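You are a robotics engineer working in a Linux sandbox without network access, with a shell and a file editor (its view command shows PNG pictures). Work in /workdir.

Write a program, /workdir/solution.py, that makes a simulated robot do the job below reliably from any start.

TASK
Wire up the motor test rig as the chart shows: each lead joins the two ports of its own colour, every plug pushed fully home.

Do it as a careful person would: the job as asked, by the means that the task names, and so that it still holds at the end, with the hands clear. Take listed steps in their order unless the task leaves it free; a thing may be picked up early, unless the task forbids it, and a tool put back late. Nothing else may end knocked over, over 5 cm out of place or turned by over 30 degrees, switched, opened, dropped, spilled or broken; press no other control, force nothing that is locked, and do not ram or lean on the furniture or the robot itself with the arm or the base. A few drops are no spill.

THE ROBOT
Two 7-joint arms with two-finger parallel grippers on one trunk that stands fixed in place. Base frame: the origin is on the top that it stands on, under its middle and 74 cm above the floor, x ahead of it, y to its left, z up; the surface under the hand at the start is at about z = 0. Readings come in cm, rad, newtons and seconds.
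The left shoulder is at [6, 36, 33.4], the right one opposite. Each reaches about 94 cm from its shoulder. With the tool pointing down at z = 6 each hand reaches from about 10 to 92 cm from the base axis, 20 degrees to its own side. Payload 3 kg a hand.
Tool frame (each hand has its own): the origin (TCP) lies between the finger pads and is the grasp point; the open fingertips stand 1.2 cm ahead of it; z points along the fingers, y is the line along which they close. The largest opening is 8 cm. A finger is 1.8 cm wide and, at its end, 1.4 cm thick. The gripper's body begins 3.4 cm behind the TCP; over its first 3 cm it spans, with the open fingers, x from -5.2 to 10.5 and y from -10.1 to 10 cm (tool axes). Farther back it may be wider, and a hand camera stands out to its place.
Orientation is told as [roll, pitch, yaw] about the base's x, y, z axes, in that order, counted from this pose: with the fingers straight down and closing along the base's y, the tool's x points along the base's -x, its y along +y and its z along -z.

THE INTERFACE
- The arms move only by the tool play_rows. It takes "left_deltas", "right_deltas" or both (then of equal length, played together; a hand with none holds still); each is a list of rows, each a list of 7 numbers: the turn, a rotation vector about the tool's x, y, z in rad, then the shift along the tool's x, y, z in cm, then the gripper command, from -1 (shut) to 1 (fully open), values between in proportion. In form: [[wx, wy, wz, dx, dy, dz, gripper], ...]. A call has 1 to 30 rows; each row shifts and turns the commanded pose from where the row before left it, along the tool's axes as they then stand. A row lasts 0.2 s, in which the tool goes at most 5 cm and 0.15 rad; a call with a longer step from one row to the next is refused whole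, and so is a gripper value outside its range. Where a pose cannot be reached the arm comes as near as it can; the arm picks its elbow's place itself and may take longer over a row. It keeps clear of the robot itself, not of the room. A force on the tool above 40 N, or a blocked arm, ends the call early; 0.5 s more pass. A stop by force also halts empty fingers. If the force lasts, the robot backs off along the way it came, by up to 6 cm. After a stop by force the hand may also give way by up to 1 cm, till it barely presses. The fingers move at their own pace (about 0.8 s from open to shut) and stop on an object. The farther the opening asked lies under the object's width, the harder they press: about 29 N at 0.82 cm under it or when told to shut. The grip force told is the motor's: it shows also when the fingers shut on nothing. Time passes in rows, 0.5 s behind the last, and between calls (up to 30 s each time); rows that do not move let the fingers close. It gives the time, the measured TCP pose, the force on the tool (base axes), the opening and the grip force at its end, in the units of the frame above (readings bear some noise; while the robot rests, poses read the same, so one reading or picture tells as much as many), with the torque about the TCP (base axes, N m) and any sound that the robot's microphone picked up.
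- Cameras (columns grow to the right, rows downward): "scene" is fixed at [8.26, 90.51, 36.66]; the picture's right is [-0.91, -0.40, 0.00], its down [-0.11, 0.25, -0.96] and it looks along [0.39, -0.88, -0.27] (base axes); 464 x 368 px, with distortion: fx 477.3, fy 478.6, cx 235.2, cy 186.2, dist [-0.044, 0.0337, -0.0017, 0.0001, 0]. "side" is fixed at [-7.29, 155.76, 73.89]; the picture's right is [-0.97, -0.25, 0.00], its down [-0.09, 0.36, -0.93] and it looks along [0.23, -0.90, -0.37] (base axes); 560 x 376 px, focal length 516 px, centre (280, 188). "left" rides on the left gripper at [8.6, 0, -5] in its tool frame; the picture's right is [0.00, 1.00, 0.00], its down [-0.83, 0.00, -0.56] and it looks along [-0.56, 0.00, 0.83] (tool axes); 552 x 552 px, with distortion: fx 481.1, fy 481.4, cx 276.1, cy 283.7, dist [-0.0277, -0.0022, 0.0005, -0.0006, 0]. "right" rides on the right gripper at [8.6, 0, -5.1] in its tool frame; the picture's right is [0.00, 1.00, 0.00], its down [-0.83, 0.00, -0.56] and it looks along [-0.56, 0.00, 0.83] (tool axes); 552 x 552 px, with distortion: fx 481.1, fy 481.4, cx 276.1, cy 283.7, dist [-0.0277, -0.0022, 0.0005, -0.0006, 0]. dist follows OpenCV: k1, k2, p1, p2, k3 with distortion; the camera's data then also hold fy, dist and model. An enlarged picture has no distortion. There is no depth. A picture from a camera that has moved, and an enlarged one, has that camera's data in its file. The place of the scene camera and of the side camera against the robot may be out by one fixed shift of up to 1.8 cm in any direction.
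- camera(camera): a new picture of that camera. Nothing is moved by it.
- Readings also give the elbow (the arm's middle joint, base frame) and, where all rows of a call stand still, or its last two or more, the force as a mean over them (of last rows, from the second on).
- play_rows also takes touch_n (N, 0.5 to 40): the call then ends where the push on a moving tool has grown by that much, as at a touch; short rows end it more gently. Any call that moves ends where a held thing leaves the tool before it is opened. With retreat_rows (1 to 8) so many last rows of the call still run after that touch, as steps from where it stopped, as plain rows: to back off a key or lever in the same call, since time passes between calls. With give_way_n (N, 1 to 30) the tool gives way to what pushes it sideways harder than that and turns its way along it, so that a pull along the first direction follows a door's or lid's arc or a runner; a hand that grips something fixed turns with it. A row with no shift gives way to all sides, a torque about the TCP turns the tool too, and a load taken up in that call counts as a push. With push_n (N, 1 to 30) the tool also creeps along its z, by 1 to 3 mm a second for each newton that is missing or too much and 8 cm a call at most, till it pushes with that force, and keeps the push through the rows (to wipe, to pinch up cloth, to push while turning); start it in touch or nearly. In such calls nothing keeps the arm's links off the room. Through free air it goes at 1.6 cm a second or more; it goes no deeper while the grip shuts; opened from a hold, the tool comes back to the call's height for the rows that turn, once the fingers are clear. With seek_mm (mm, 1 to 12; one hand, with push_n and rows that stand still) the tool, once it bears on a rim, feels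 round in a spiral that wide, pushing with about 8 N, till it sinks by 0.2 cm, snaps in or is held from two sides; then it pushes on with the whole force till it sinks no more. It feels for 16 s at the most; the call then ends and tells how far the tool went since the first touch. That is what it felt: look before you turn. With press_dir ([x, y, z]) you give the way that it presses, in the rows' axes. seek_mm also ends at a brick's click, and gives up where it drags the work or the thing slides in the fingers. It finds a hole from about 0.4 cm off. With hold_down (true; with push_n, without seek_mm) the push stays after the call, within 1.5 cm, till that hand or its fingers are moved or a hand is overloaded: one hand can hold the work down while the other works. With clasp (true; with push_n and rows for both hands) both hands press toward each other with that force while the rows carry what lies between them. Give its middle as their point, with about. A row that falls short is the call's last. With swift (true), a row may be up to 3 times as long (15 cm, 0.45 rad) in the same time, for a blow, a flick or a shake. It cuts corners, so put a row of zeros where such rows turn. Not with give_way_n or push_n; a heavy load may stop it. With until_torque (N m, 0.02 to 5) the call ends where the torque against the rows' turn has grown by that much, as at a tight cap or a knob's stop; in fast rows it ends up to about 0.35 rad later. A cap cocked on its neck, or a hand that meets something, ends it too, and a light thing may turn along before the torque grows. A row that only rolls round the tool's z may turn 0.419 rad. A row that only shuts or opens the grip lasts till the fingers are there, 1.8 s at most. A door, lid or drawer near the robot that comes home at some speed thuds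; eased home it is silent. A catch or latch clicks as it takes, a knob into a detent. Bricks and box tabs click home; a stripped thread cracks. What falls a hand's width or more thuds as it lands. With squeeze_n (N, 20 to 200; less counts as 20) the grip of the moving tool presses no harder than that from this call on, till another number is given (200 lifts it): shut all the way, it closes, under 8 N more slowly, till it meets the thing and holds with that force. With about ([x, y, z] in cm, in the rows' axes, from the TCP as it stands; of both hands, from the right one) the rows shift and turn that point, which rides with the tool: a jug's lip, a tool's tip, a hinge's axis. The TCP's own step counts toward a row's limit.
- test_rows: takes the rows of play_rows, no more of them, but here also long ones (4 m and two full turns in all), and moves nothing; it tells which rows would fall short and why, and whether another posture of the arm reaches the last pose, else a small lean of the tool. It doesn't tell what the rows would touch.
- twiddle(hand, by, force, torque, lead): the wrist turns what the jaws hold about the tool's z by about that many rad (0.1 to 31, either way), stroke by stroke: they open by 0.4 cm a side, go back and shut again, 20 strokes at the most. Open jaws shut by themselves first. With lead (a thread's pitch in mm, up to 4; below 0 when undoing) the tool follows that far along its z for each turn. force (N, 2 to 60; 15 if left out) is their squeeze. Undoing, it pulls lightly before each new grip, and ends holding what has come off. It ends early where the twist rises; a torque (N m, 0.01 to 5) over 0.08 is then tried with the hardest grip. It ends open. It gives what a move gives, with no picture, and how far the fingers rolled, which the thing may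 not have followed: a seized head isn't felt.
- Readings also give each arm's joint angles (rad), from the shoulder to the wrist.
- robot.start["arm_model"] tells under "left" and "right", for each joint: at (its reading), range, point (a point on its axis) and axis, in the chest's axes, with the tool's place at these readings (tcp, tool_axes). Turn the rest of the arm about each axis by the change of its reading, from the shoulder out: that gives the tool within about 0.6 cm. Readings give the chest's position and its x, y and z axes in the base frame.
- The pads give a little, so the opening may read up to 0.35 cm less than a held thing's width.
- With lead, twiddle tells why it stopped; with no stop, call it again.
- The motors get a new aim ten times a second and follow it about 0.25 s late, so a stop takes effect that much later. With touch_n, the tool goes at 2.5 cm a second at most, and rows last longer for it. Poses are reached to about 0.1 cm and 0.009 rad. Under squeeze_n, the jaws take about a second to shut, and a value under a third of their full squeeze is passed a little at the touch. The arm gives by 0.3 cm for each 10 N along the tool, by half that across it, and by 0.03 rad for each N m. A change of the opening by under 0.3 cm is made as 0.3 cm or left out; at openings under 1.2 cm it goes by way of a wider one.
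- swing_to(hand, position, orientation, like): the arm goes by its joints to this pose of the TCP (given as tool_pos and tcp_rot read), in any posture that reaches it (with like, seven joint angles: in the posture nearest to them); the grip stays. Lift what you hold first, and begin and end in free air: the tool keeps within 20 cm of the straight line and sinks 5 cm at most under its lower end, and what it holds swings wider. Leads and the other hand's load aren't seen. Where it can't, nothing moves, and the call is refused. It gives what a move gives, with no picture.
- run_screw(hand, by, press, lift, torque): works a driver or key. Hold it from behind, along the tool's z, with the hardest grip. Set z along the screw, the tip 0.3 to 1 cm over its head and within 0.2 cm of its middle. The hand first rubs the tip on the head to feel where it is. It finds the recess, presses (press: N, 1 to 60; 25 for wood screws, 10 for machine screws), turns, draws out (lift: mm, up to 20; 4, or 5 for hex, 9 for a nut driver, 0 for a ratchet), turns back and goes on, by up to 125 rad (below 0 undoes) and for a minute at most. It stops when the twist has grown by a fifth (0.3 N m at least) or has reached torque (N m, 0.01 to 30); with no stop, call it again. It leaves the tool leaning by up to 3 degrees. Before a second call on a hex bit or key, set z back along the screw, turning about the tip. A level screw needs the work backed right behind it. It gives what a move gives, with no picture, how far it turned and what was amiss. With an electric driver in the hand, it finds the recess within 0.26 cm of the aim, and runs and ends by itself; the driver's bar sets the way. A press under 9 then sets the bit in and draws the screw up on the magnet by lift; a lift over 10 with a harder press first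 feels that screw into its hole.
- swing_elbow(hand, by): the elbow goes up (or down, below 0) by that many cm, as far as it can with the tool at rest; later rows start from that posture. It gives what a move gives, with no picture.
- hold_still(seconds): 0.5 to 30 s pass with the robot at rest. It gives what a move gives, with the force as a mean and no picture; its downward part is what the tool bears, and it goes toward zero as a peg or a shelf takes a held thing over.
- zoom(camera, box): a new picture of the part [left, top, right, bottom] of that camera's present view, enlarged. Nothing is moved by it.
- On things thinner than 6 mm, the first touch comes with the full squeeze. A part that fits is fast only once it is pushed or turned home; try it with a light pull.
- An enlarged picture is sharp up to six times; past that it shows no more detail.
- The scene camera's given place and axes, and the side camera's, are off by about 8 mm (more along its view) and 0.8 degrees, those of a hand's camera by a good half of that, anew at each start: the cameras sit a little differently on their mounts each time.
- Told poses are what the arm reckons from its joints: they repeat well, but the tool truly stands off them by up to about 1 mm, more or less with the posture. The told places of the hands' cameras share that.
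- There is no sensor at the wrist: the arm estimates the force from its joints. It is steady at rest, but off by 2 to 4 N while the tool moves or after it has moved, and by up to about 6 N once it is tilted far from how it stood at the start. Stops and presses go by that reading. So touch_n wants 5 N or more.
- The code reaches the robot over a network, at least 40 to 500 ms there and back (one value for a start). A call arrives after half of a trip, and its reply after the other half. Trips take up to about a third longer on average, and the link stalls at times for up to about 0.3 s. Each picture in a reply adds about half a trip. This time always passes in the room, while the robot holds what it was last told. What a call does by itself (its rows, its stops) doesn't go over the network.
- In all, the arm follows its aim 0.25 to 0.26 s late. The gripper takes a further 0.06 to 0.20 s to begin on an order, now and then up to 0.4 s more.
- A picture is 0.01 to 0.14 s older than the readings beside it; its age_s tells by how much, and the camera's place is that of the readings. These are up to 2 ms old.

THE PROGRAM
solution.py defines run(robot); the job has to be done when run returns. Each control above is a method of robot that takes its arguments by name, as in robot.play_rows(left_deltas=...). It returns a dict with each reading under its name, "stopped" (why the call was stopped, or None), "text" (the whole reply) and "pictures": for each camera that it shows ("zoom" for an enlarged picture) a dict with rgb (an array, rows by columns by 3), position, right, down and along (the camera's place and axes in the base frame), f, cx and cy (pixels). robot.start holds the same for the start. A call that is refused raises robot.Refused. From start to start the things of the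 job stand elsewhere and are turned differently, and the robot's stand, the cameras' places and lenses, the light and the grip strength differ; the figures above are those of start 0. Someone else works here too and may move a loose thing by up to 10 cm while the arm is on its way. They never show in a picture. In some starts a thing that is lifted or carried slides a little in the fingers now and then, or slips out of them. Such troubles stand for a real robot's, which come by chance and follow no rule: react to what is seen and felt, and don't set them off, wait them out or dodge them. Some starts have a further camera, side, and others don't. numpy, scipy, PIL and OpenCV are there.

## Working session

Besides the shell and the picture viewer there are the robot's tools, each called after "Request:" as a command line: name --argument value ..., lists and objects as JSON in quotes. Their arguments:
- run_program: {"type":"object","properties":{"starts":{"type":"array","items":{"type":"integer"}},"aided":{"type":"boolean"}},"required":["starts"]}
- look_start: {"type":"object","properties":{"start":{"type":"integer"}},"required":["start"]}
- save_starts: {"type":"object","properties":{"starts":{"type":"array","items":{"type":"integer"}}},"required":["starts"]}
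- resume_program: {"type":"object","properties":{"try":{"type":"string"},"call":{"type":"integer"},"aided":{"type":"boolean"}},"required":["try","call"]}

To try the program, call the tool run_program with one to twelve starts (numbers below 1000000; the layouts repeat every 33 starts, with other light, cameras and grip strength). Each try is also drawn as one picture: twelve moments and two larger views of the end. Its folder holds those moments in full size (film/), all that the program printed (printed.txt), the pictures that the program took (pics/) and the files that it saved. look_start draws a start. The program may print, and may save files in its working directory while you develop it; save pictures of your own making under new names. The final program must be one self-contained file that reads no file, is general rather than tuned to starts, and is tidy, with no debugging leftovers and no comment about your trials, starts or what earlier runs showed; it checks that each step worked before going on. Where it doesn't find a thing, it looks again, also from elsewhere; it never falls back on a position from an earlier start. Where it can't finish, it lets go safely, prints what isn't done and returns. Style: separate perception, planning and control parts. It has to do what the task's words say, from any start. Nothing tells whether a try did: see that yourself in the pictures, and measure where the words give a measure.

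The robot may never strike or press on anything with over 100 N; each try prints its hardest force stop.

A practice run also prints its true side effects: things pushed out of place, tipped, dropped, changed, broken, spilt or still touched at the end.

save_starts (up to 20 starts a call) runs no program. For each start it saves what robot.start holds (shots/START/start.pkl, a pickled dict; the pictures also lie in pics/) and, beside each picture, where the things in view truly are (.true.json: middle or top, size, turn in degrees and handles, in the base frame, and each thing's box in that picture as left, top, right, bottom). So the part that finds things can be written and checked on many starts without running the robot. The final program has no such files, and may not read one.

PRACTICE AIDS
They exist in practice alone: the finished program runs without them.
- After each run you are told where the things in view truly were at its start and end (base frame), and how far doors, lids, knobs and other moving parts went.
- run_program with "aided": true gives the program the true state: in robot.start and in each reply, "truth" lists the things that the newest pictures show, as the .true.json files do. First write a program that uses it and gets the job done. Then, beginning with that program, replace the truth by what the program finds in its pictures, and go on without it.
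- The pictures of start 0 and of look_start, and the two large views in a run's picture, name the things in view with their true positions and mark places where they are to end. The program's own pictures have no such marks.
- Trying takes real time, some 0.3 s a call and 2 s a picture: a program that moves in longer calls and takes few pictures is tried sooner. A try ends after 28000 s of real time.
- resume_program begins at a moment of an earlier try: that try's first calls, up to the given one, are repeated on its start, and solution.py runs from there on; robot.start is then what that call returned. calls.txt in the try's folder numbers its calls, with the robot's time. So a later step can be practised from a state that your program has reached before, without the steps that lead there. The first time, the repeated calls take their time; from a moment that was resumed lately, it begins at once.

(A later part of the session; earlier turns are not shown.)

```bash
cd /workdir && cat src/e_arm.py src/f_room.py src/h1_hands.py src/h2_eyes.py
```

```text
# =============================================================================
# Planning: the arms, the room, and ways through it
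# =============================================================================

def finger_balls(opening):
    """The fingers as balls (x, y, z, radius) in the tool frame."""
    y = opening / 2
    return np.array([ball for s in (-1, 1) for ball in (
        *[(x, s * (y + d), 0.85, 0.36) for x in (-0.56, 0.56) for d in (0.35, 1.05)],
        (0, s * (y + 0.8), -0.3, 0.95), (0, s * (y + 1.3), -2.2, 1.3))])


FINGER_BALLS = len(finger_balls(0))
PALM_BALLS = np.array([*[(x, y, -4.2, 0.8) for x in (-1.25, 1.25) for y in np.linspace(-9.4, 9.4, 11)],
                       *[(0, y, -7.2, 3.1) for y in np.linspace(-7.2, 7.2, 7)],
                       *[(x, y, -9.0, 1.0) for x in (-1.6, 1.6) for y in (-9.3, 9.3)],
                       *[(-4.4, y, z, 0.85) for y in (-1.2, 1.2) for z in (-6.3, -8.5)],
                       (9.0, 0, -5.7, 1.8), (7.0, 0, -7.6, 0.8), (5.5, 0, -9.0, 0.8),
                       (0, 6.5, -13.5, 2.8), (0, 0, -13.0, 4.8), (0, 0, -18.0, 5.0), (0, 0, -23.5, 5.5)])


def hand_balls(opening):
    return np.vstack([finger_balls(opening), PALM_BALLS])


def ball_gap(centres, radii, other_centres, other_radii, fingers=True):
    """The least gap between the balls of two hands or arms, with or without that between their fingers."""
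    squares = ((centres ** 2).sum(-1)[:, :, None] + (other_centres ** 2).sum(-1)[:, None]
               - 2 * centres @ other_centres.swapaxes(1, 2))
    gaps = np.sqrt(np.maximum(squares, 0)) - radii[:, None] - other_radii
    if not fingers:
        gaps[:, :FINGER_BALLS, :FINGER_BALLS] = np.inf
    return gaps.min((1, 2))


class Arm:
    """Kinematics of one arm, for many postures at once."""

    def __init__(self, start, hand):
        model = start["arm_model"][hand]
        chest = make_pose(start["chest position"], np.array(start["chest axes"]).T)
        self.side = 1 if hand == "left" else -1
        self.at = np.array(model["at"])
        self.points = apply(chest, model["point"])
        self.axes = unit(np.array(model["axis"]) @ chest[:3, :3].T)
        self.tool = chest @ make_pose(model["tcp"], Rotation.from_matrix(np.array(model["tool_axes"]).T).as_matrix())
        self.low, self.high = np.array(model["range"]).T
        self.skew = np.array([np.cross(np.eye(3), axis) for axis in self.axes])

    def frames(self, joints):
        """The tool's poses, and a point on each joint's axis with that axis."""
        change = (joints - self.at)[..., None, None]
        turns = np.eye(3) + np.sin(change) * self.skew + (1 - np.cos(change)) * (self.skew @ self.skew)
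        axes, shift = np.tile(np.eye(3), (len(joints), 1, 1)), np.zeros((len(joints), 3))
        points, lines = [], []
        for i in range(7):
            points.append(axes @ self.points[i] + shift)
            lines.append(axes @ self.axes[i])
            axes = axes @ turns[:, i]
            shift = points[-1] - axes @ self.points[i]
        poses = np.tile(np.eye(4), (len(joints), 1, 1))
        poses[:, :3, :3], poses[:, :3, 3] = axes @ self.tool[:3, :3], axes @ self.tool[:3, 3] + shift
        return poses, np.stack(points, 1), np.stack(lines, 1)

    def poses(self, joints):
        return self.frames(joints)[0]

    def margins(self, joints):
        return np.minimum(joints - self.low, self.high - joints)

    def step(self, joints, goals, ease=0.0, damping=1e-4, turning=1.0):
        """One least-squares step toward the goals; ease moves the elbow toward a restful posture."""
        poses, points, lines = self.frames(joints)
        jacobian = np.concatenate([np.cross(lines, poses[:, None, :3, 3] - points) / 100, turning * lines], 2)
        spin = Rotation.from_matrix(goals[..., :3, :3] @ poses[:, :3, :3].transpose(0, 2, 1)).as_rotvec()
        error = np.concatenate([(goals[..., :3, 3] - poses[:, :3, 3]) / 100, turning * spin], 1)
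        wish = np.maximum(0.55 - (joints - self.low), 0) - np.maximum(0.55 - (self.high - joints), 0)
        wish[:, 2] -= 0.12 * joints[:, 2]
        elbow = points[:, 3]
        outward = self.side * np.cross(lines[:, :3], elbow[:, None] - points[:, :3])[..., 1]
        wish[:, :3] += 0.003 * outward * (np.clip(self.side * elbow[:, 1:2], 20, 36) - self.side * elbow[:, 1:2])
        wish *= ease
        need = error - (wish[:, None] @ jacobian)[:, 0]
        gram = jacobian.transpose(0, 2, 1) @ jacobian + damping * np.eye(6)
        move = wish + (jacobian @ np.linalg.solve(gram, need[..., None]))[..., 0]
        return joints + move / np.maximum(1, np.abs(move).max(1, keepdims=True) / 0.6), length(error)

    def follow(self, joints, goals):
        """The postures that the arm takes by itself on a short way to the goals."""
        for _ in range(4):
            joints, error = self.step(joints, goals)
        return joints, error < 3e-3

    def strain(self, joints):
        """How awkward postures are; infinite where they will not do."""
        margins = self.margins(joints)
        elbow = self.frames(joints)[1][:, 3]
        cost = (np.maximum(1 - margins / 0.5, 0) ** 2).sum(1) + 0.2 * joints[:, 2] ** 2
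        fit = (margins > [0.2, 0.2, 0.2, 0.07, 0.25, 0.27, 0.27]).all(1)
        return np.where(fit & (elbow[:, 2] > 42) & (np.abs(elbow[:, 1] * self.side - 26) < 13), cost, np.inf)

    def postures(self, goals, near=None, pull=0.15):
        """The best posture for each goal, and its cost: its strain, and pull for each rad away from near."""
        seeds = np.array([[0.5, 0.2, 0, 2.3, a, 0.8, b] for a in (-1.6, 0, 1.6) for b in (-2.8, -0.8, 1.2)])
        joints, targets = np.tile(seeds, (len(goals), 1)), np.repeat(goals, len(seeds), 0)
        for i in range(26):
            joints, error = self.step(joints, targets, ease=0.7 * (i < 22), damping=2e-3 if i < 18 else 1e-4)
            joints = np.clip(joints, self.low, self.high)
        cost = np.where(error < 2e-3, self.strain(joints), np.inf).reshape(len(goals), -1)
        joints = joints.reshape(len(goals), -1, 7)
        if near is not None:
            cost = cost + pull * length(joints - near[..., None, :])
        return joints[np.arange(len(goals)), cost.argmin(1)], cost.min(1)

    def balls(self, joints, opening):
        """Centres and radii of balls that fill the arm, the hand first."""
        poses, points, lines = self.frames(joints)
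        hand = hand_balls(opening)
        shoulder, upper, elbow, wrist = (points[:, i] for i in (0, 2, 3, 4))
        along, across = -self.side * lines[:, 4], lines[:, 5]
        links = [(wrist, 5.5), (wrist + 8 * across, 5.5), (wrist - 9 * along + 8 * across, 4.0),
                 (wrist - 17 * along + 6 * across, 4.5), (wrist - 25 * along + across, 6.0),
                 (wrist - 33 * along, 6.5), (elbow - 5 * lines[:, 3], 6.5), (elbow + 5 * lines[:, 3], 6.5),
                 (0.25 * shoulder + 0.75 * upper, 7.0)]
        centres = np.concatenate([apply(poses, hand[:, :3]), np.stack([c for c, _ in links], 1)], 1)
        return centres, np.r_[hand[:, 3], [r for _, r in links]]
class Room:
    """What stands around the hands. Distances have each thing's safety margin taken off."""

    def __init__(self):
        self.rig = None
        self.chart = None
        self.seated = {}        # the ports that hold a plug: the direction in which its cable leaves
        self.loops = []         # the pairs of ports that a lead joins

    def chart_distance(self, points):
        if self.chart is None:
            x, side, z = points[..., 0] - 45, -np.inf, points[..., 2]
        else:
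            x, y, z = np.moveaxis(apply(inverse(self.chart), points), -1, 0)
            side = np.abs(y) - CHART_WIDTH / 2
        face = z * np.sin(CHART_LEAN) - x * np.cos(CHART_LEAN)
        outside = np.stack(np.broadcast_arrays(face, side, z - CHART_HEIGHT), -1)
        return length(np.maximum(outside, 0)) + np.minimum(outside.max(-1), 0) - 1.0

    def rig_distance(self, points):
        if self.rig is None:
            return points[..., 2] - 6
        local = apply(inverse(self.rig), points)
        distances = [box_distance(local, *box) for box in [RIG_PLATE] + RIG_PARTS]
        distances += [box_distance(local, port, port + 3.0 * UP) - 0.6 for port in PORT_PLACES[list(self.seated)]]
        return np.min(distances, 0)

    def port(self, index):
        return apply(self.rig, PORT_PLACES[index])

    def loop_distance(self, points):
        """The distance from where the plugged leads may stand; they yield, but are best kept away from."""
        distances = [np.full(points.shape[:-1], 99.0)]
        for ports in self.loops:
            corners = np.array([self.port(port) + far * self.seated[port] for port in ports for far in (0, 6)])
            distances.append(box_distance(points, corners.min(0), corners.max(0) + 5 * UP) - 2)
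        return np.min(distances, 0)

    @staticmethod
    def fixed_distance(points):
        """The table, the robot's stand and the bounds of the work space."""
        x, y, z = np.moveaxis(points, -1, 0)
        mirrored = np.stack([x, np.abs(y), z], -1)
        return np.min([z, y + 53, 74 - x,
                       box_distance(points, (-20, -2, 0), (2, 2, 12)) - 4.5,
                       box_distance(points, (-30, 0, 0), (-3, 0, 100)) - 4.5,
                       box_distance(mirrored, (-5, 36, 0), (6, 36, 8)) - 9.0,
                       box_distance(mirrored, (6, 36, 0), (6, 36, 30)) - 8.5,
                       length(mirrored - (6, 36, 33)) - 12.0,
                       box_distance(points, (14, 41, 0), (80, 80, 3.5)),
                       box_distance(points, (14, 52, 0), (80, 80, 14)),
                       box_distance(points, (47, 41, 0), (80, 80, 27))], 0)

    def distance(self, points):
        return np.min([self.fixed_distance(points), self.chart_distance(points), self.rig_distance(points)], 0)

    def floor_height(self, points):
        """The height of the table or of the rig's plate under the points."""
        return RIG_PLATE[1][2] * (box_distance(apply(inverse(self.rig), points) * (1, 1, 0), *RIG_PLATE) < 0.02)

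    def in_sight(self, points, eye):
        """Whether nothing stands on the points or between them and the eye."""
        rays = unit(eye - points)
        return np.min([self.distance(points + d * rays) for d in np.arange(0, 5, 0.7)], 0) > -0.1


class Load:
    """A plug in a hand. Its lead either hangs free or ends in a port, the anchor."""

    HANG = 25.0
    TETHER = CABLE_LENGTH - 4.5

    def __init__(self, shape, hold, anchor=None, curl=np.zeros(3)):
        self.shape, self.hold, self.anchor = shape, hold, anchor
        self.curl = curl        # the side to which the cable tends, in the tool's axes

    def leeway(self, room, poses):
        """How far the hand may still go before the plug strikes, the cable pulls, or its free end catches."""
        tip, end = np.moveaxis(self.shape.points(poses @ self.hold, 0, self.shape.end), 1, 0)
        rows = [room.distance(tip) - 2, room.loop_distance(tip)]
        if self.anchor is not None:
            return rows + [self.TETHER - length(end - self.anchor - 3.3 * UP)]
        foot = end - 21 * UP
        return rows + [end[:, 2] - self.HANG,
                       np.min([room.rig_distance(foot), room.loop_distance(foot), room.chart_distance(foot)], 0) - 3]


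class Router:
    """Checks postures against the room and the other arm, and finds ways between them."""

    ROOMY = 1.5

    def __init__(self, start, room):
        self.arms = {hand: Arm(start, hand) for hand in HANDS}
        self.room = room
        self.random = np.random.default_rng(0)

    def room_clearance(self, hand, joints, opening, fingers=True):
        centres, radii = self.arms[hand].balls(joints, opening)
        return (self.room.distance(centres) - radii)[:, 0 if fingers else FINGER_BALLS:-1].min(1)

    @staticmethod
    def hand_clearance(distance, poses, opening):
        balls = hand_balls(opening)
        return (distance(apply(poses, balls[:, :3])) - balls[:, 3]).min(-1)

    def arm_clearance(self, hand, joints, opening, partner_joints, partner_opening, fingers=True):
        return ball_gap(*self.arms[hand].balls(joints, opening),
                        *self.arms[other(hand)].balls(partner_joints, partner_opening), fingers)

    def route(self, hand, state, goal, load=None):
        """Postures on a free way from the arm's state to the goal posture, or None.

        state gives each hand's (joints, opening)."""
        arm = self.arms[hand]
        (start, opening), (partner, partner_opening) = state[hand], state[other(hand)]

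        def measures(joints):
            poses, points, _ = arm.frames(joints)
            return np.array([self.room_clearance(hand, joints, opening) - self.ROOMY,
                             self.arm_clearance(hand, joints, opening, partner[None], partner_opening) - 2.5,
                             10 * (arm.margins(joints).min(1) - 0.12),
                             points[:, 3, 1] * arm.side - 12,
                             self.hand_clearance(self.room.loop_distance, poses, opening),
                             *(load.leeway(self.room, poses) if load else ())])

        floor = np.minimum(measures(np.array([start, goal])).min(1) - 0.15, 0)

        def faults(joints, spare=0.0):
            return length(np.maximum(floor[:, None] + spare - measures(joints), 0).T)

        ways = [joint_line(start, goal)]
        while faults(ways[-1][::4]).any() or faults(ways[-1]).any():
            if len(ways) == 40:
                ways.sort(key=lambda way: faults(way[::3]).sum())
                eased = (way for trial in ways[:4] if (way := self.eased(trial, faults)) is not None)
                return next((self.corners(arm, way, faults) for way in eased), None)
            ways.append(self.trial_way(arm, start, goal, min(len(ways) / 20, 1.0)))
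        return self.corners(arm, ways[-1], faults)

    @staticmethod
    def eased(way, faults):
        """The way bent, step by step, till it has no faults; or None."""
        share = np.linspace(0, 1, len(way))
        spare = np.tile(1.2 * np.sqrt(share * (1 - share)), 8)
        for round_ in range(30):
            probes = way + 0.01 * np.eye(8, 7, -1)[:, None]
            levels = faults(probes.reshape(-1, 7), spare).reshape(8, -1)
            slopes = (levels[1:] - levels[0]).T / 0.01
            moves = -slopes * (levels[0] / ((slopes ** 2).sum(1) + 9))[:, None]
            blend = np.exp(-((share[:, None] - share) / (0.1 + 0.1 * (round_ % 2))) ** 2) * (levels[0] + 0.01)
            moves = blend @ moves / blend.sum(1, keepdims=True) * np.minimum(8 * share * (1 - share), 1)[:, None]
            way = way + moves / max(1, np.abs(moves).max() / 0.15)
            way[1:-1] = (way[:-2] + 6 * way[1:-1] + way[2:]) / 8
            run = np.r_[0, np.cumsum(length(np.diff(way, axis=0)))]
            way = np.column_stack([np.interp(share * run[-1], run, joint) for joint in way.T])
            if not faults(way).any():
                return way
        return None

    def trial_way(self, arm, start, goal, spread):
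        """A way on which the tool keeps to a straight line but for a random bulge."""
        joints = joint_line(start, goal)
        share = np.linspace(0, 1, len(joints))[:, None]
        bulge = np.sin(np.pi * share) ** self.random.uniform(0.6, 1)
        ends = arm.poses(np.array([start, goal]))[:, :3, 3]
        detour = self.random.normal((-3, 3 * arm.side, 5), 7) * spread * self.random.uniform()
        places = ends[0] + share * (ends[1] - ends[0]) + bulge * detour
        inner = (joints + bulge * self.random.normal(0, 0.5 * spread, 7))[1:-1]
        for _ in range(4):
            goals = arm.poses(inner)
            goals[:, :3, 3] = places[1:-1]
            inner = arm.step(inner, goals, turning=0.15)[0]
        return np.vstack([start, inner, goal])

    @staticmethod
    def corners(arm, way, faults):
        """As few postures of the way as keep each swing between them short and free."""
        corners, at = [], 0
        while at < len(way) - 1:
            to = len(way) - 1
            while to > at + 1:
                if np.abs(way[to] - way[at]).max() < 1.3:
                    line = joint_line(way[at], way[to])
                    heights = arm.poses(line)[:, 2, 3]
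                    if heights.min() > min(heights[0], heights[-1]) - 3 and not faults(line).any():
                        break
                to = at + max(1, (to - at) * 4 // 5)
            corners.append(way[to])
            at = to
        return corners


def joint_line(start, goal):
    return np.linspace(start, goal, int(np.clip(np.abs(goal - start).max() / 0.04, 12, 70)))
# =============================================================================
# Control
# =============================================================================

class Hands:
    """The robot's calls, with its latest readings and the hands' commanded openings."""

    def __init__(self, robot):
        self.robot = robot
        self.reading = robot.start
        self.opening = {hand: 8.0 for hand in HANDS}
        self.pops = 0           # how often a plug was heard to come out

    def call(self, tool, **arguments):
        self.reading = getattr(self.robot, tool)(**arguments)
        self.pops += self.heard("pop")

    def pose(self, hand):
        roll, pitch, yaw = self.reading[hand + "_tcp_rot"]
        return tool_pose(self.reading[hand + "_tool_pos"], yaw, pitch, roll)

    def joints(self, hand):
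        return np.array(self.reading[hand + "_joint angles"])

    def width(self, hand):
        return self.reading[hand + "_grip_width"]

    def state(self):
        return {hand: (self.joints(hand), self.width(hand)) for hand in HANDS}

    def heard(self, sound):
        return any(line.startswith("heard") and sound in line for line in self.reading["text"].splitlines())

    def play(self, hand, poses, **options):
        """Lead the tool through the poses; tells why it was stopped, if it was."""
        steps = inverse(np.concatenate([self.pose(hand)[None], poses[:-1]])) @ poses
        rows = np.column_stack([Rotation.from_matrix(steps[:, :3, :3]).as_rotvec(), steps[:, :3, 3],
                                np.full(len(steps), self.opening[hand] / 4 - 1)])
        rows[:, :6] = rows[:, :6].round(6)
        for first in range(0, len(rows), 30):
            self.call("play_rows", **{hand + "_deltas": rows[first:first + 30].tolist()}, **options)
            if self.reading["stopped"]:
                break
        return self.reading["stopped"]

    def slide(self, hand, goal, step=2.5):
        self.trace(hand, [goal], step)

    def trace(self, hand, corners, step):
        """Go straight from corner to corner; the last has to be reached."""
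        legs = [straight(a, b, step) for a, b in zip([self.pose(hand), *corners], corners)]
        stopped, goal = self.play(hand, np.concatenate(legs)), corners[-1]
        if stopped or length((self.pose(hand) - goal)[:3, 3]) > 0.6 or angle_between(self.pose(hand), goal) > 0.06:
            raise Trouble(f"the {hand} hand did not get there ({stopped or 'out of reach'})")

    def shift(self, hand, by, step=2.5):
        self.slide(hand, shifted(self.pose(hand), by), step)

    def stand(self, hand, rows=1, **options):
        return self.play(hand, np.array([self.pose(hand)] * rows), **options)

    def fingers(self, hand, opening):
        if opening != self.opening[hand] or abs(opening - self.width(hand)) > 0.3:
            self.opening[hand] = opening
            self.stand(hand)

    def swing(self, hand, arm, joints, halvings=3):
        pose = arm.poses(joints[None])[0]
        try:
            self.call("swing_to", hand=hand, position=pose[:3, 3].tolist(), like=joints.tolist(),
                      orientation=Rotation.from_matrix(pose[:3, :3] @ TOOL_DOWN).as_euler("xyz").tolist())
        except self.robot.Refused as refusal:
            if not halvings:
                raise Trouble(f"the {hand} arm would not swing ({refusal})")
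            self.swing(hand, arm, (self.joints(hand) + joints) / 2, halvings - 1)
            self.swing(hand, arm, joints, halvings - 1)
        if self.reading["stopped"]:
            raise Trouble(f"the {hand} arm was stopped ({self.reading['stopped']})")

    def picture(self, hand):
        return self.robot.camera(camera=hand)["pictures"][hand]

    def enlarged(self, hand, box):
        return self.robot.zoom(camera=hand, box=[int(round(v)) for v in box])["pictures"]["zoom"]
class Eyes:
    """The hands' cameras, with what is known of their mounts and colours."""

    def __init__(self, hands, arms):
        self.hands, self.arms = hands, arms
        self.lenses = {hand: View(hands.reading["pictures"][hand]) for hand in HANDS}
        self.fittings = {hand: inverse(hands.pose(hand)) @ self.lenses[hand].told for hand in HANDS}
        self.mounts = {hand: np.eye(4) for hand in HANDS}
        self.palettes = dict.fromkeys(HANDS)

    def robot_balls(self, hand):
        """The hand's fingers and the other arm, which its camera may see."""
        partner, fingers = other(hand), finger_balls(self.hands.width(hand))
        centres, radii = self.arms[partner].balls(self.hands.joints(partner)[None], self.hands.width(partner))
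        return np.vstack([centres[0], apply(self.hands.pose(hand), fingers[:, :3])]), np.r_[radii, fingers[:, 3]]

    def view(self, hand):
        return View(self.hands.picture(hand), self.mounts[hand], self.robot_balls(hand), self.palettes[hand])

    def close_view(self, hand, point, size):
        """An enlarged picture of a region `size` wide around the point."""
        lens = self.lenses[hand]
        lens.pose = self.hands.pose(hand) @ self.fittings[hand] @ self.mounts[hand]
        bounds = np.array(lens.image.shape[1::-1])
        half = np.clip(lens.scale(point) * size / 2, bounds[0] / 12, bounds.min() / 2)
        middle = np.clip(lens.project(point), half, bounds - half)
        picture = self.hands.enlarged(hand, np.r_[middle - half, middle + half])
        return View(picture, self.mounts[hand], self.robot_balls(hand), self.palettes[hand])
```

```bash
cd /workdir && cat src/d1_rig.py src/d2_colours.py src/d3_plugs.py
```

```text
def find_rig(view):
    """The rig's rough pose from the pattern of its ports, or None."""
    step, height = 0.1, PORT_PLACES[4, 2]
    points = grid(view.place - 30, view.place + 30, step, height)
    brightness = np.log(view.sample(points).max(-1) + 15)
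    rims = np.zeros(brightness.shape, np.float32)
    for inner, outer in zip(ring((DISC_RADIUS - 0.13) / step, 16), ring((DISC_RADIUS + 0.2) / step, 16)):
        rims += np.clip(moved(brightness, inner) - moved(brightness, outer), -0.2, 0.35) / (16 * 0.35)
    rims = cv2.dilate(rims * view.shows(points), np.ones((7, 7)))[::2, ::2]
    score, pose = best_placing(rims, points[::2, ::2], PORT_PLACES, np.ones(len(PORTS)), np.arange(-180, 180, 2))
    return pose if score > 0.45 else None


def find_chart(floor):
    """The pose of the chart's foot, where the bare table ends in a straight edge, or None."""
    half = CHART_WIDTH / 2
    edge, beyond = np.linspace(1 - half, half - 1, 20), [s * (half + d) for s in (-1, 1) for d in (1, 2, 3, 4)]
    spots = [(-0.5, y, 0) for y in edge] + [(0.5, y, 0) for y in edge] + [(0.7, y, 0) for y in beyond]
    weights = np.r_[np.ones(20), -np.ones(20), np.ones(8)]
    bare = cv2.blur((2 * floor.shares["table"] - 1) * floor.seen, (2, 2))[::2, ::2]
    score, pose = best_placing(bare, floor.points[::2, ::2], spots, weights, np.arange(-30, 31))
    return pose if score > 0.55 else None


def best_placing(image, points, spots, weights, degrees):
    """The score and the pose on the table at which the spots meet the image's highest weighted mean."""
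    step, best = points[1, 0, 0] - points[0, 0, 0], (-np.inf, None)
    for pose in (turn("z", yaw * DEG) for yaw in degrees):
        score = sum(w * moved(image, spot / step) for w, spot in zip(weights, apply(pose, spots))) / len(weights)
        score = cv2.blur(score, (2, 2))
        if score.max() > best[0]:
            best = (score.max(), shifted(pose, points.reshape(-1, 3)[score.argmax()] * (1, 1, 0)))
    return best


def moved(image, by):
    """The image in which each pixel holds the value found `by` (rows, columns) away."""
    return cv2.warpAffine(image, np.float32([[1, 0, -by[1]], [0, 1, -by[0]]]), image.shape[::-1])


def locate_discs(view, places, reach):
    """The middles of the ports' discs, which lie off their places by about one common shift
    within reach; NaN where a disc is not seen."""
    brightness = cv2.GaussianBlur(view.image.max(-1), (0, 0), 0.7)

    def snap(middles, reach, step):
        shifts = grid((-reach, -reach), (reach, reach), step, 0).reshape(-1, 1, 1, 3)
        inner, outer = (view.sample(shifts + middles[:, None] + ring(DISC_RADIUS + d, 12), brightness)
                        for d in (-0.12, 0.15))
        return middles + shifts[np.clip(np.log((inner + 15) / (outer + 15)), -0.2, 0.3).sum((1, 2)).argmax(), 0]

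    rays, radii = ring(1.0), DISC_RADIUS + np.linspace(-0.16, 0.16, 33)
    terms = np.column_stack([rays[:, :2], np.ones(len(rays))])
    discs = []
    for place in snap(places, reach, 0.13):
        place = snap(place[None], 0.42, 0.07)[0]
        for _ in range(2):
            drop = -np.gradient(view.sample(place + rays[:, None] * radii[:, None], brightness), axis=1)
            drop = np.maximum(drop - 0.5 * drop.max(1, keepdims=True), 0) + 1e-9
            fit, misses = robust_fit(terms, drop @ radii / drop.sum(1), 0.015)
            place = place + (*fit[:2], 0)
        good = np.mean(np.abs(misses) < 0.035) > 0.7 and view.shows(place + 1.2 * rays).all()
        discs.append(place if good else np.full(3, np.nan))
    return np.array(discs)


def robust_fit(terms, values, scale):
    """Linear least squares that heeds outliers little: the factors and what is left over."""
    weights = np.ones(len(values))
    for widening in (8, 4, 2, 1, 1, 1):
        factors = np.linalg.lstsq(terms * weights[:, None], values * weights, rcond=None)[0]
        misses = values - terms @ factors
        weights = (1 + (misses / (scale * widening)) ** 2) ** -0.5
    return factors, misses


def small_pose(values):
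    return make_pose(values[:3], Rotation.from_rotvec(values[3:]).as_matrix())


def calibrate(views, rig):
    """The camera's mount and the rig's pose that fit the ports in all views of one hand."""
    spread = np.array([0.5, 0.5, 0.5, 0.012, 0.012, 0.012, 2, 2, 0.05, 1e-3, 1e-3, 0.05])
    values = np.zeros(12)

    def places(x):
        for view in views:
            view.pose = view.told @ small_pose(x[:6])
        return apply(rig @ small_pose(x[6:]), PORT_PLACES)

    def misfit(x):
        ports = places(x)
        errors = [view.project(ports[seen]) - pixels for view, (seen, pixels) in zip(views, sightings)]
        return np.r_[np.concatenate(errors).ravel() / 3, x / spread]

    for reach in (2.6, 0.26):
        ports, sightings = places(values), []
        for view in views:
            discs = locate_discs(view, ports, reach)
            seen = np.isfinite(discs[:, 0])
            seen &= seen.sum() >= 5
            sightings.append((seen, view.project(discs[seen])))
        if sum(seen.any() for seen, _ in sightings) < 3:
            raise Trouble("too few ports were seen")
        fit = least_squares(misfit, values, x_scale=spread, loss="soft_l1", f_scale=0.7)
        values = fit.x
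    places(values)
    return small_pose(values[:6]), rig @ small_pose(values[6:])
def chroma(rgb):
    """log(R/G) and log(B/G), which shade and brightness leave nearly alone."""
    logs = np.log(rgb + 8)
    return logs[..., ::2] - logs[..., 1:2]


def lightness(rgb):
    return np.log(rgb + 8).mean(-1)


def soft_step(x):
    return 0.5 + 0.5 * np.tanh(x)


class Palette:
    """How one camera shows colours, gauged on the rig's grey plate and on the table around it."""

    HUES = {"red": (0.89, -0.11), "orange": (0.53, -0.71), "yellow": (0.09, -0.94), "blue": (-0.32, 0.68)}

    def __init__(self, view, rig):
        plate = view.sample(apply(rig, grid((-10, -10), (-6, 0), 0.5, RIG_PLATE[1][2]).reshape(-1, 3)))
        around = apply(rig, grid((-24, -20), (5, 26), 0.7, 0).reshape(-1, 3))
        table = view.sample(around[view.shows(around) & (box_distance(apply(inverse(rig), around), *RIG_PLATE) > 1)])
        self.grey = np.median(chroma(plate), 0)
        self.tints = {"grey": np.zeros(2), "table": np.median(chroma(table), 0) - self.grey, **self.HUES}
        self.level = np.median(lightness(table))

    def port_colour(self, view, place):
        face = np.median(view.sample(place + ring(0.62)), 0)
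        name = min(["grey", *self.HUES], key=lambda name: length(chroma(face) - self.grey - self.tints[name]))
        if name == "grey":
            return "white" if lightness(face) > self.level else "black"
        return name

    def shares(self, image):
        """For each colour, how far each pixel has it (0 to 1)."""
        image = cv2.GaussianBlur(image, (0, 0), 0.7)
        tint = chroma(image) - self.grey.astype(np.float32)
        clipped = soft_step((image - 245) / 5)
        fits = {}
        for name, centre in self.tints.items():
            strength = np.clip(tint @ unit(centre) / length(centre), 0.7, 1.5) if name in self.HUES else np.float32(1)
            misses = tint - strength[..., None] * np.float32(centre)
            misses[..., 0] *= 1 - clipped[..., 0] * (misses[..., 0] < 0)
            misses[..., 1] *= 1 - 0.4 * clipped[..., 1] * (misses[..., 1] > 0)
            fits[name] = 1 / (0.006 + (misses ** 2).sum(-1, dtype=np.float32)) ** 2
        total = sum(fits.values())
        shares = {name: fit / total for name, fit in fits.items()}
        light = lightness(image) - self.level
        nearby = [cv2.GaussianBlur(cv2.resize(a, (24, 24), interpolation=cv2.INTER_AREA), (0, 0), 1.5)
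                  for a in (light * shares["table"], shares["table"] + 0.03)]
        light -= cv2.resize(nearby[0] / nearby[1], light.shape[::-1])
        shares["white"] = shares["grey"] * soft_step((light + 0.05) / 0.25)
        dark = shares["table"] * soft_step((-0.55 - light) / 0.15)
        shares["black"] = shares["grey"] * soft_step((-0.3 - light) / 0.25) + dark
        shares["table"] -= dark
        shares["brass"] = shares["yellow"] + shares["orange"]
        return {name: np.float32(share) for name, share in shares.items()}


class Floor:
    """A map of the colours on the table, as they were last seen."""

    STEP = 0.2

    def __init__(self):
        self.points = grid((-6, -54), (70, 50), self.STEP, 0.2)
        self.seen = np.zeros(self.points.shape[:2], np.float32)
        self.shares = {name: 0 * self.seen for name in ("table", *COLOURS)}

    def take_in(self, view, room):
        shown = view.shows(self.points)
        points = self.points[shown]
        self.seen[shown] = 1
        beyond_rig = room.rig_distance(points) > 0.6
        for name, share in self.shares.items():
            share[shown] = view.sample(points, view.shares[name]) * (beyond_rig | (name not in ("black", "white")))

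    def forget(self, colour):
        self.shares[colour][:] = 0

    def crowding(self, colour):
        """A map of how near the other leads lie (0 to 1); what was never seen counts half."""
        leads = np.float32(sum(self.shares[name] for name in COLOURS if name != colour) > 0.55)
        leads = cv2.morphologyEx(leads, cv2.MORPH_OPEN, np.ones((2, 1))) + cv2.morphologyEx(
            leads, cv2.MORPH_OPEN, np.ones((1, 2)))
        gaps = self.STEP * cv2.distanceTransform(np.uint8(leads == 0), cv2.DIST_L2, 3)
        return np.maximum(np.clip((3.5 - gaps) / 2, 0, 1), 0.5 - 0.5 * self.seen)

    def strands(self, colour):
        """Places where a lead runs straight for a while, and the angle at which it runs."""
        share, yaws = self.shares[colour], np.arange(0, 180, 10) * DEG
        places = self.points[(share > 0.6) & (cv2.blur(share, (2, 2)) > 0.5)]
        strip = grid((-1.2, -0.9), (1.21, 0.91), 0.3, 0)
        profiles = np.array([self.sample(places[:, None, None] + apply(turn("z", yaw), strip), share).mean(1)
                             for yaw in yaws]).reshape(len(yaws), len(places), strip.shape[1])
        scores = profiles @ np.array([-1, -0.2, 0.1, 1, 0.1, -0.2, -1])
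        strands = []
        for i in np.argsort(-scores.max(0)):
            if scores[:, i].max() > 0.6 and all(length(places[i] - place) > 1.2 for place, _ in strands):
                strands.append((places[i], yaws[scores[:, i].argmax()]))
        return strands

    def sample(self, points, image):
        return lookup(image, (points - self.points[0, 0])[..., 1::-1] / self.STEP)

    def curl(self, shape, plug):
        """The level direction, square to a lying plug, in which the rest of its lead lies."""
        ahead = unit(plug[:3, 2] * (1, 1, 0))
        aside = np.cross(UP, ahead)
        spots = grid((-13, 1.2), (0, 6), 0.2, 0).reshape(-1, 3)
        sides = [self.sample(plug[:3, 3] + spots[:, :1] * ahead + side * spots[:, 1:2] * aside,
                             self.shares[shape.colour]).mean() for side in (1, -1)]
        return aside if sides[0] > sides[1] else -aside
def lying_poses(middles, yaws, shape, slopes=0.0):
    """Plug poses with the body's middle at these places; the pin points along the yaw."""
    yaws, slopes = np.broadcast_arrays(yaws, slopes)
    poses = np.tile(np.eye(4), (len(yaws), 1, 1))
    poses[:, :3, :3] = Rotation.from_euler("yz", np.column_stack([-90 * DEG - slopes, yaws + np.pi])).as_matrix()
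    poses[:, :3, 3] = middles + shape.middle * poses[:, :3, 2]
    return poses


def plug_scores(view, shape, poses):
    """How much the picture looks like a plug at each pose (1 at best), and how much of it is in view."""
    tips, axes = poses[:, None, :3, 3], poses[:, None, :3, 2]
    across = unit(np.cross(axes, tips - view.place))

    def share(colour, stations, widths, peak=False):
        aside = np.array([side * w for w in widths for side in (-1, 1)])[:, None]
        points = (tips - np.reshape(stations, (-1, 1)) * axes)[:, :, None] + aside * across[:, None]
        seen = view.shows(points)
        values = view.sample(points, view.shares[colour]) * seen
        if peak:
            return values.max(2).mean(1)
        return values.sum((1, 2)) / (seen.sum((1, 2)) + 0.5)

    colour, r = shape.colour, shape.radius
    stations = np.linspace(shape.pin + 0.2, shape.shoulder - 0.15, 5)
    body = share(colour, stations, (0.12, r - 0.17))
    pin = share(shape.pin_colour, np.linspace(0.15, shape.pin - 0.3, 3), (0.1,), peak=True)
    cable = share(colour, shape.end + np.array([0.1, 0.8, 1.2]), (0.08, 0.3), peak=True)
    flanks = share(colour, stations, (r + 0.22, r + 0.45))
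    ends = share(colour, (shape.pin - 0.7, shape.pin - 0.4, shape.neck + 0.15, shape.end), (r,))
    ahead = share(colour, (-0.4, -0.8), (0.08, 0.3), peak=True)
    score = body * (0.62 + 0.2 * pin + 0.18 * cable) - 0.7 * flanks - 0.35 * ends - 0.12 * ahead
    return score, view.shows(tips - stations[:, None] * axes).mean(1)


def polish(score, start, spread, random, rounds=5, count=120):
    """Climb from start to the values that score best, by ever narrower random trials."""
    best = np.array(start, float)
    for narrowing in 0.55 ** np.arange(rounds):
        trials = best + np.vstack([0 * best, random.normal(0, narrowing, (count, len(best))) * spread])
        scores = score(trials)
        best = trials[scores.argmax()]
    return best, scores.max()


def find_plugs(view, shape, room, least=0.5):
    """(score, pose) of the plugs of one colour that lie in view, the best first."""
    points = grid(view.place - 32, view.place + 32, 0.2, 0)
    points[..., 2] = room.floor_height(points) + shape.radius
    share = view.sample(points, view.shares[shape.colour]) * view.shows(points)
    blobs = cv2.GaussianBlur(share, (0, 0), 1.5) - cv2.GaussianBlur(share, (0, 0), 6)
    ridge = (blobs > 0.25) & (blobs > cv2.dilate(blobs, np.ones((3, 3))) - 0.04)
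    middles = points[ridge][np.argsort(-blobs[ridge])]
    middles = middles[room.in_sight(middles, view.place)][:1000]
    yaws = np.arange(0, 360, 15) * DEG
    scores = np.array([plug_scores(view, shape, lying_poses(middles, np.full(len(middles), yaw), shape))[0]
                       for yaw in yaws]).reshape(len(yaws), -1) if len(middles) else np.zeros((1, 1))
    random, found = np.random.default_rng(0), []
    while scores.max() > 0.6 * least and len(found) < 6:
        yaw, index = np.unravel_index(scores.argmax(), scores.shape)
        middle = middles[index]
        scores[:, length(middles - middle) < 1.0] = 0

        def poses(x):
            return lying_poses(middle + x[:, :3], x[:, 3], shape)

        x, score = max((polish(lambda x: np.prod(plug_scores(view, shape, poses(x)), 0),
                               (0, 0, 0, yaws[yaw] + half), (0.2, 0.2, 0, 0.1), random) for half in (0, np.pi)),
                       key=lambda result: result[1])
        found.append((score, poses(x[None])[0]))
    return distinct([(score, pose) for score, pose in found if score > least], shape)


def distinct(found, shape):
    """The best of each cluster of (score, pose), the best first."""
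    kept = []
    for score, pose in sorted(found, key=lambda plug: -plug[0]):
        if all(length(shape.centre(pose) - shape.centre(near)) > 1.1 for _, near in kept):
            kept.append((score, pose))
    return kept


def outline(view, pose, rings, spacing=0.08):
    """Points (in the plug's frame) on the outline of a round part, with the outline's outward normals."""
    points = np.concatenate([ring(radius, 32) - behind * UP for behind, radius in rings])
    pixels = view.project(apply(pose, points))
    hull = cv2.convexHull(np.float32(pixels), returnPoints=False)[:, 0]
    hull = np.r_[hull, hull[0]]
    sides = np.diff(pixels[hull], axis=0)
    way = np.r_[0, np.cumsum(length(sides))]
    marks = np.arange(0, way[-1], spacing * view.scale(pose[:3, 3]))
    normals = unit(sides[np.searchsorted(way, marks, "right") - 1, ::-1] * (1, -1))
    return np.column_stack([np.interp(marks, way, points[hull, i]) for i in range(3)]), normals


def edge_terms(view, shape, pose, reach):
    """For points on the plug's outline: how a small move of the plug shifts them outward, their normals,
    and how far out the picture has the edge (cm; NaN where it has none)."""
    parts = [(shape.colour, [(shape.pin, shape.radius), (shape.shoulder, shape.radius), (shape.neck, 0.25)], 1e3)]
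    if not shape.keyed:
        parts.append((shape.pin_colour, [(0.05, 0.13), (0.2, 0.2), (shape.pin, 0.2)], shape.pin - 0.35))
    scale, offsets, rows = view.scale(shape.centre(pose)), np.linspace(-1, 1, 41) * (reach + 0.06), []
    for colour, rings, limit in parts:
        points, normals = outline(view, pose, rings)
        used = view.shows(apply(pose, points)) & (-points[:, 2] < limit) & (-points[:, 2] < shape.neck - 0.05)
        points, normals = points[used], normals[used]
        pixels = view.project(apply(pose, points))
        share = lookup(view.shares[colour], pixels[:, None] + normals[:, None] * offsets[:, None] * scale)
        sums = np.cumsum(share - 0.5, 1)
        width = max(int(0.11 / (offsets[1] - offsets[0])), 3)
        padded = np.pad(sums, ((0, 0), (width, width)), "edge")
        steps = (2 * sums - padded[:, :-2 * width] - padded[:, 2 * width:]) / width
        at = np.clip((steps - 0.2 * np.abs(offsets) / reach).argmax(1), 1, len(offsets) - 2)
        before, peak, after = (np.take_along_axis(steps, at[:, None] + d, 1)[:, 0] for d in (-1, 0, 1))
        fraction = np.clip((before - after) / np.minimum(2 * (before + after - 2 * peak), -1e-6), -0.5, 0.5)
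        found = np.where(peak > 0.35, offsets[at] + (fraction + 0.5) * (offsets[1] - offsets[0]), np.nan)
        moves = [view.project(apply(pose @ shape.nudge(0.01 * axis), points)) - pixels for axis in np.eye(5)]
        rows.append(((np.array(moves) * normals).sum(-1).T / (0.01 * scale), normals, found))
    return [np.concatenate(column) for column in zip(*rows)]


def fit_plug(views, doubts, shape, guess, spread, first=np.zeros(5)):
    """Lay the plug's outline on the pictures. doubts tells by how much each view may be shifted (cm), and
    spread by how much the guess may be off (as in PlugShape.nudge). Gives the pose and, for each view,
    the share of the outline that fits."""
    values = np.r_[first, np.zeros(3 * len(views))]
    spread = np.r_[spread, np.ravel([(doubt, doubt, 0.03) for doubt in doubts])]
    for reach in (0.45, 0.35, 0.22, 0.15, 0.12):
        terms, misses = [], []
        for i, view in enumerate(views):
            slide = values[5 + 3 * i:7 + 3 * i] @ view.pose[:3, :2].T
            moves, normals, found = edge_terms(view, shape, shifted(guess @ shape.nudge(values[:5]), slide), reach)
            terms.append(np.pad(moves, ((0, 0), (0, 3 * len(views)))))
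            terms[-1][:, 5 + 3 * i:8 + 3 * i] = np.column_stack([normals, np.ones(len(normals))])
            misses.append(found - values[7 + 3 * i])
        valid = np.isfinite(np.concatenate(misses))
        all_terms, all_misses = np.concatenate(terms)[valid], np.concatenate(misses)[valid]
        change = np.zeros(len(values))
        for noise in reach * np.array([1, 0.5, 0.3, 0.2, 0.15]):
            weights = 1 / (0.05 ** 2 * (1 + ((all_misses - all_terms @ change) / noise) ** 2))
            change = np.linalg.solve(all_terms.T * weights @ all_terms + np.diag(spread ** -2.0),
                                     all_terms.T * weights @ all_misses - values / spread ** 2)
        values += change
    fits = [np.sum(np.abs(miss - term @ change) < 0.045) / (len(miss) + 10) for term, miss in zip(terms, misses)]
    return guess @ shape.nudge(values[:5]), fits


def track_plug(views, doubts, shape, guess, spread):
    """Like fit_plug, but from a rough guess; also gives each view's score."""
    def poses(trials):
        return np.array([guess @ shape.nudge(values) for values in trials])

    def score(trials):
        stack = poses(trials)
        return sum(plug_scores(view, shape, stack)[0] for view in views) - 0.01 * ((trials / spread) ** 2).sum(1)

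    rough, _ = polish(score, np.zeros(5), spread, np.random.default_rng(0), count=250)
    return fit_plug(views, doubts, shape, guess, spread, rough)


def locate_resting_plug(views, shape, guess, room):
    """A plug's pose from two views of it; unless they show otherwise, it lies flat."""
    doubts = [1e-3, 0.1]
    pose, fits = track_plug(views, doubts, shape, guess, np.array((0.7, 0.4, 0.5, 0.12, 0.3)))
    middle = shape.centre(pose)
    rest = room.floor_height(middle) + shape.radius
    level = lying_poses((*middle[:2], rest), [np.arctan2(pose[1, 2], pose[0, 2])], shape)[0]
    level, level_fits = fit_plug(views, doubts, shape, level, (0.04, 0.4, 0.4, 0.1, 0.03))
    raised = (abs(pose[2, 2]) > 0.1 or middle[2] > rest + 0.3) and sum(fits) > sum(level_fits) + 0.08
    return (pose, fits) if raised else (level, level_fits)


def blade_overlaps(view, shape, plug, rolls):
    """How well the flat blade's outline covers what is dark in the picture, at each roll about the plug's axis."""
    scale = view.scale(plug[:3, 3])
    zoom, size, play = 40 / scale, 88, 5
    origin = view.project(apply(plug, (0, 0, -shape.pin / 2))) - size / 2 / zoom

    def silhouette(points):
        hull = cv2.convexHull(np.int32(16 * zoom * (view.project(points) - origin)))
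        return np.float32(cv2.fillConvexPoly(np.zeros((size, size), np.uint8), hull, 255, cv2.LINE_AA, 4)) / 255

    def cylinder(radius, *stations):
        return silhouette(apply(plug, np.concatenate([ring(radius) - behind * UP for behind in stations])))

    pixels = origin + np.dstack(np.meshgrid(np.arange(size), np.arange(size))) / zoom
    light = lightness(lookup(cv2.GaussianBlur(view.image, (0, 0), 0.4 / zoom), pixels))
    field = cylinder(0.7, -0.25, shape.pin) * (1 - cylinder(shape.radius + 0.05, shape.pin - 0.05, shape.shoulder))
    if field.sum() < 400:
        return np.zeros(len(rolls))
    darkest, lightest = np.percentile(light[field > 0.5], (6, 75))
    dark = np.float32(field * soft_step((0.6 * darkest + 0.4 * lightest - light) / 0.1))
    corners = np.array(list(itertools.product((-1, 1), (-1, 1), (-2, 0)))) * (BLADE_WIDTH, BLADE_THICKNESS, shape.pin)
    overlaps = []
    for roll in rolls:
        blade = silhouette(apply(plug @ turn("z", roll), corners / 2))[play:-play, play:-play]
        common, covered = (cv2.matchTemplate(image, blade, cv2.TM_CCORR) for image in (dark, field))
        overlaps.append((common / (covered + dark.sum() - common + 1)).max())
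    return np.array(overlaps)


def with_blade_roll(view, shape, plug, least):
    """The plug turned about its axis to where the picture has its blade, if that fits well enough."""
    if not shape.keyed:
        return plug
    rolls = np.arange(-90, 90, 3) * DEG
    overlaps = blade_overlaps(view, shape, plug, rolls)
    return plug @ turn("z", rolls[overlaps.argmax()]) if overlaps.max() > least else plug
```

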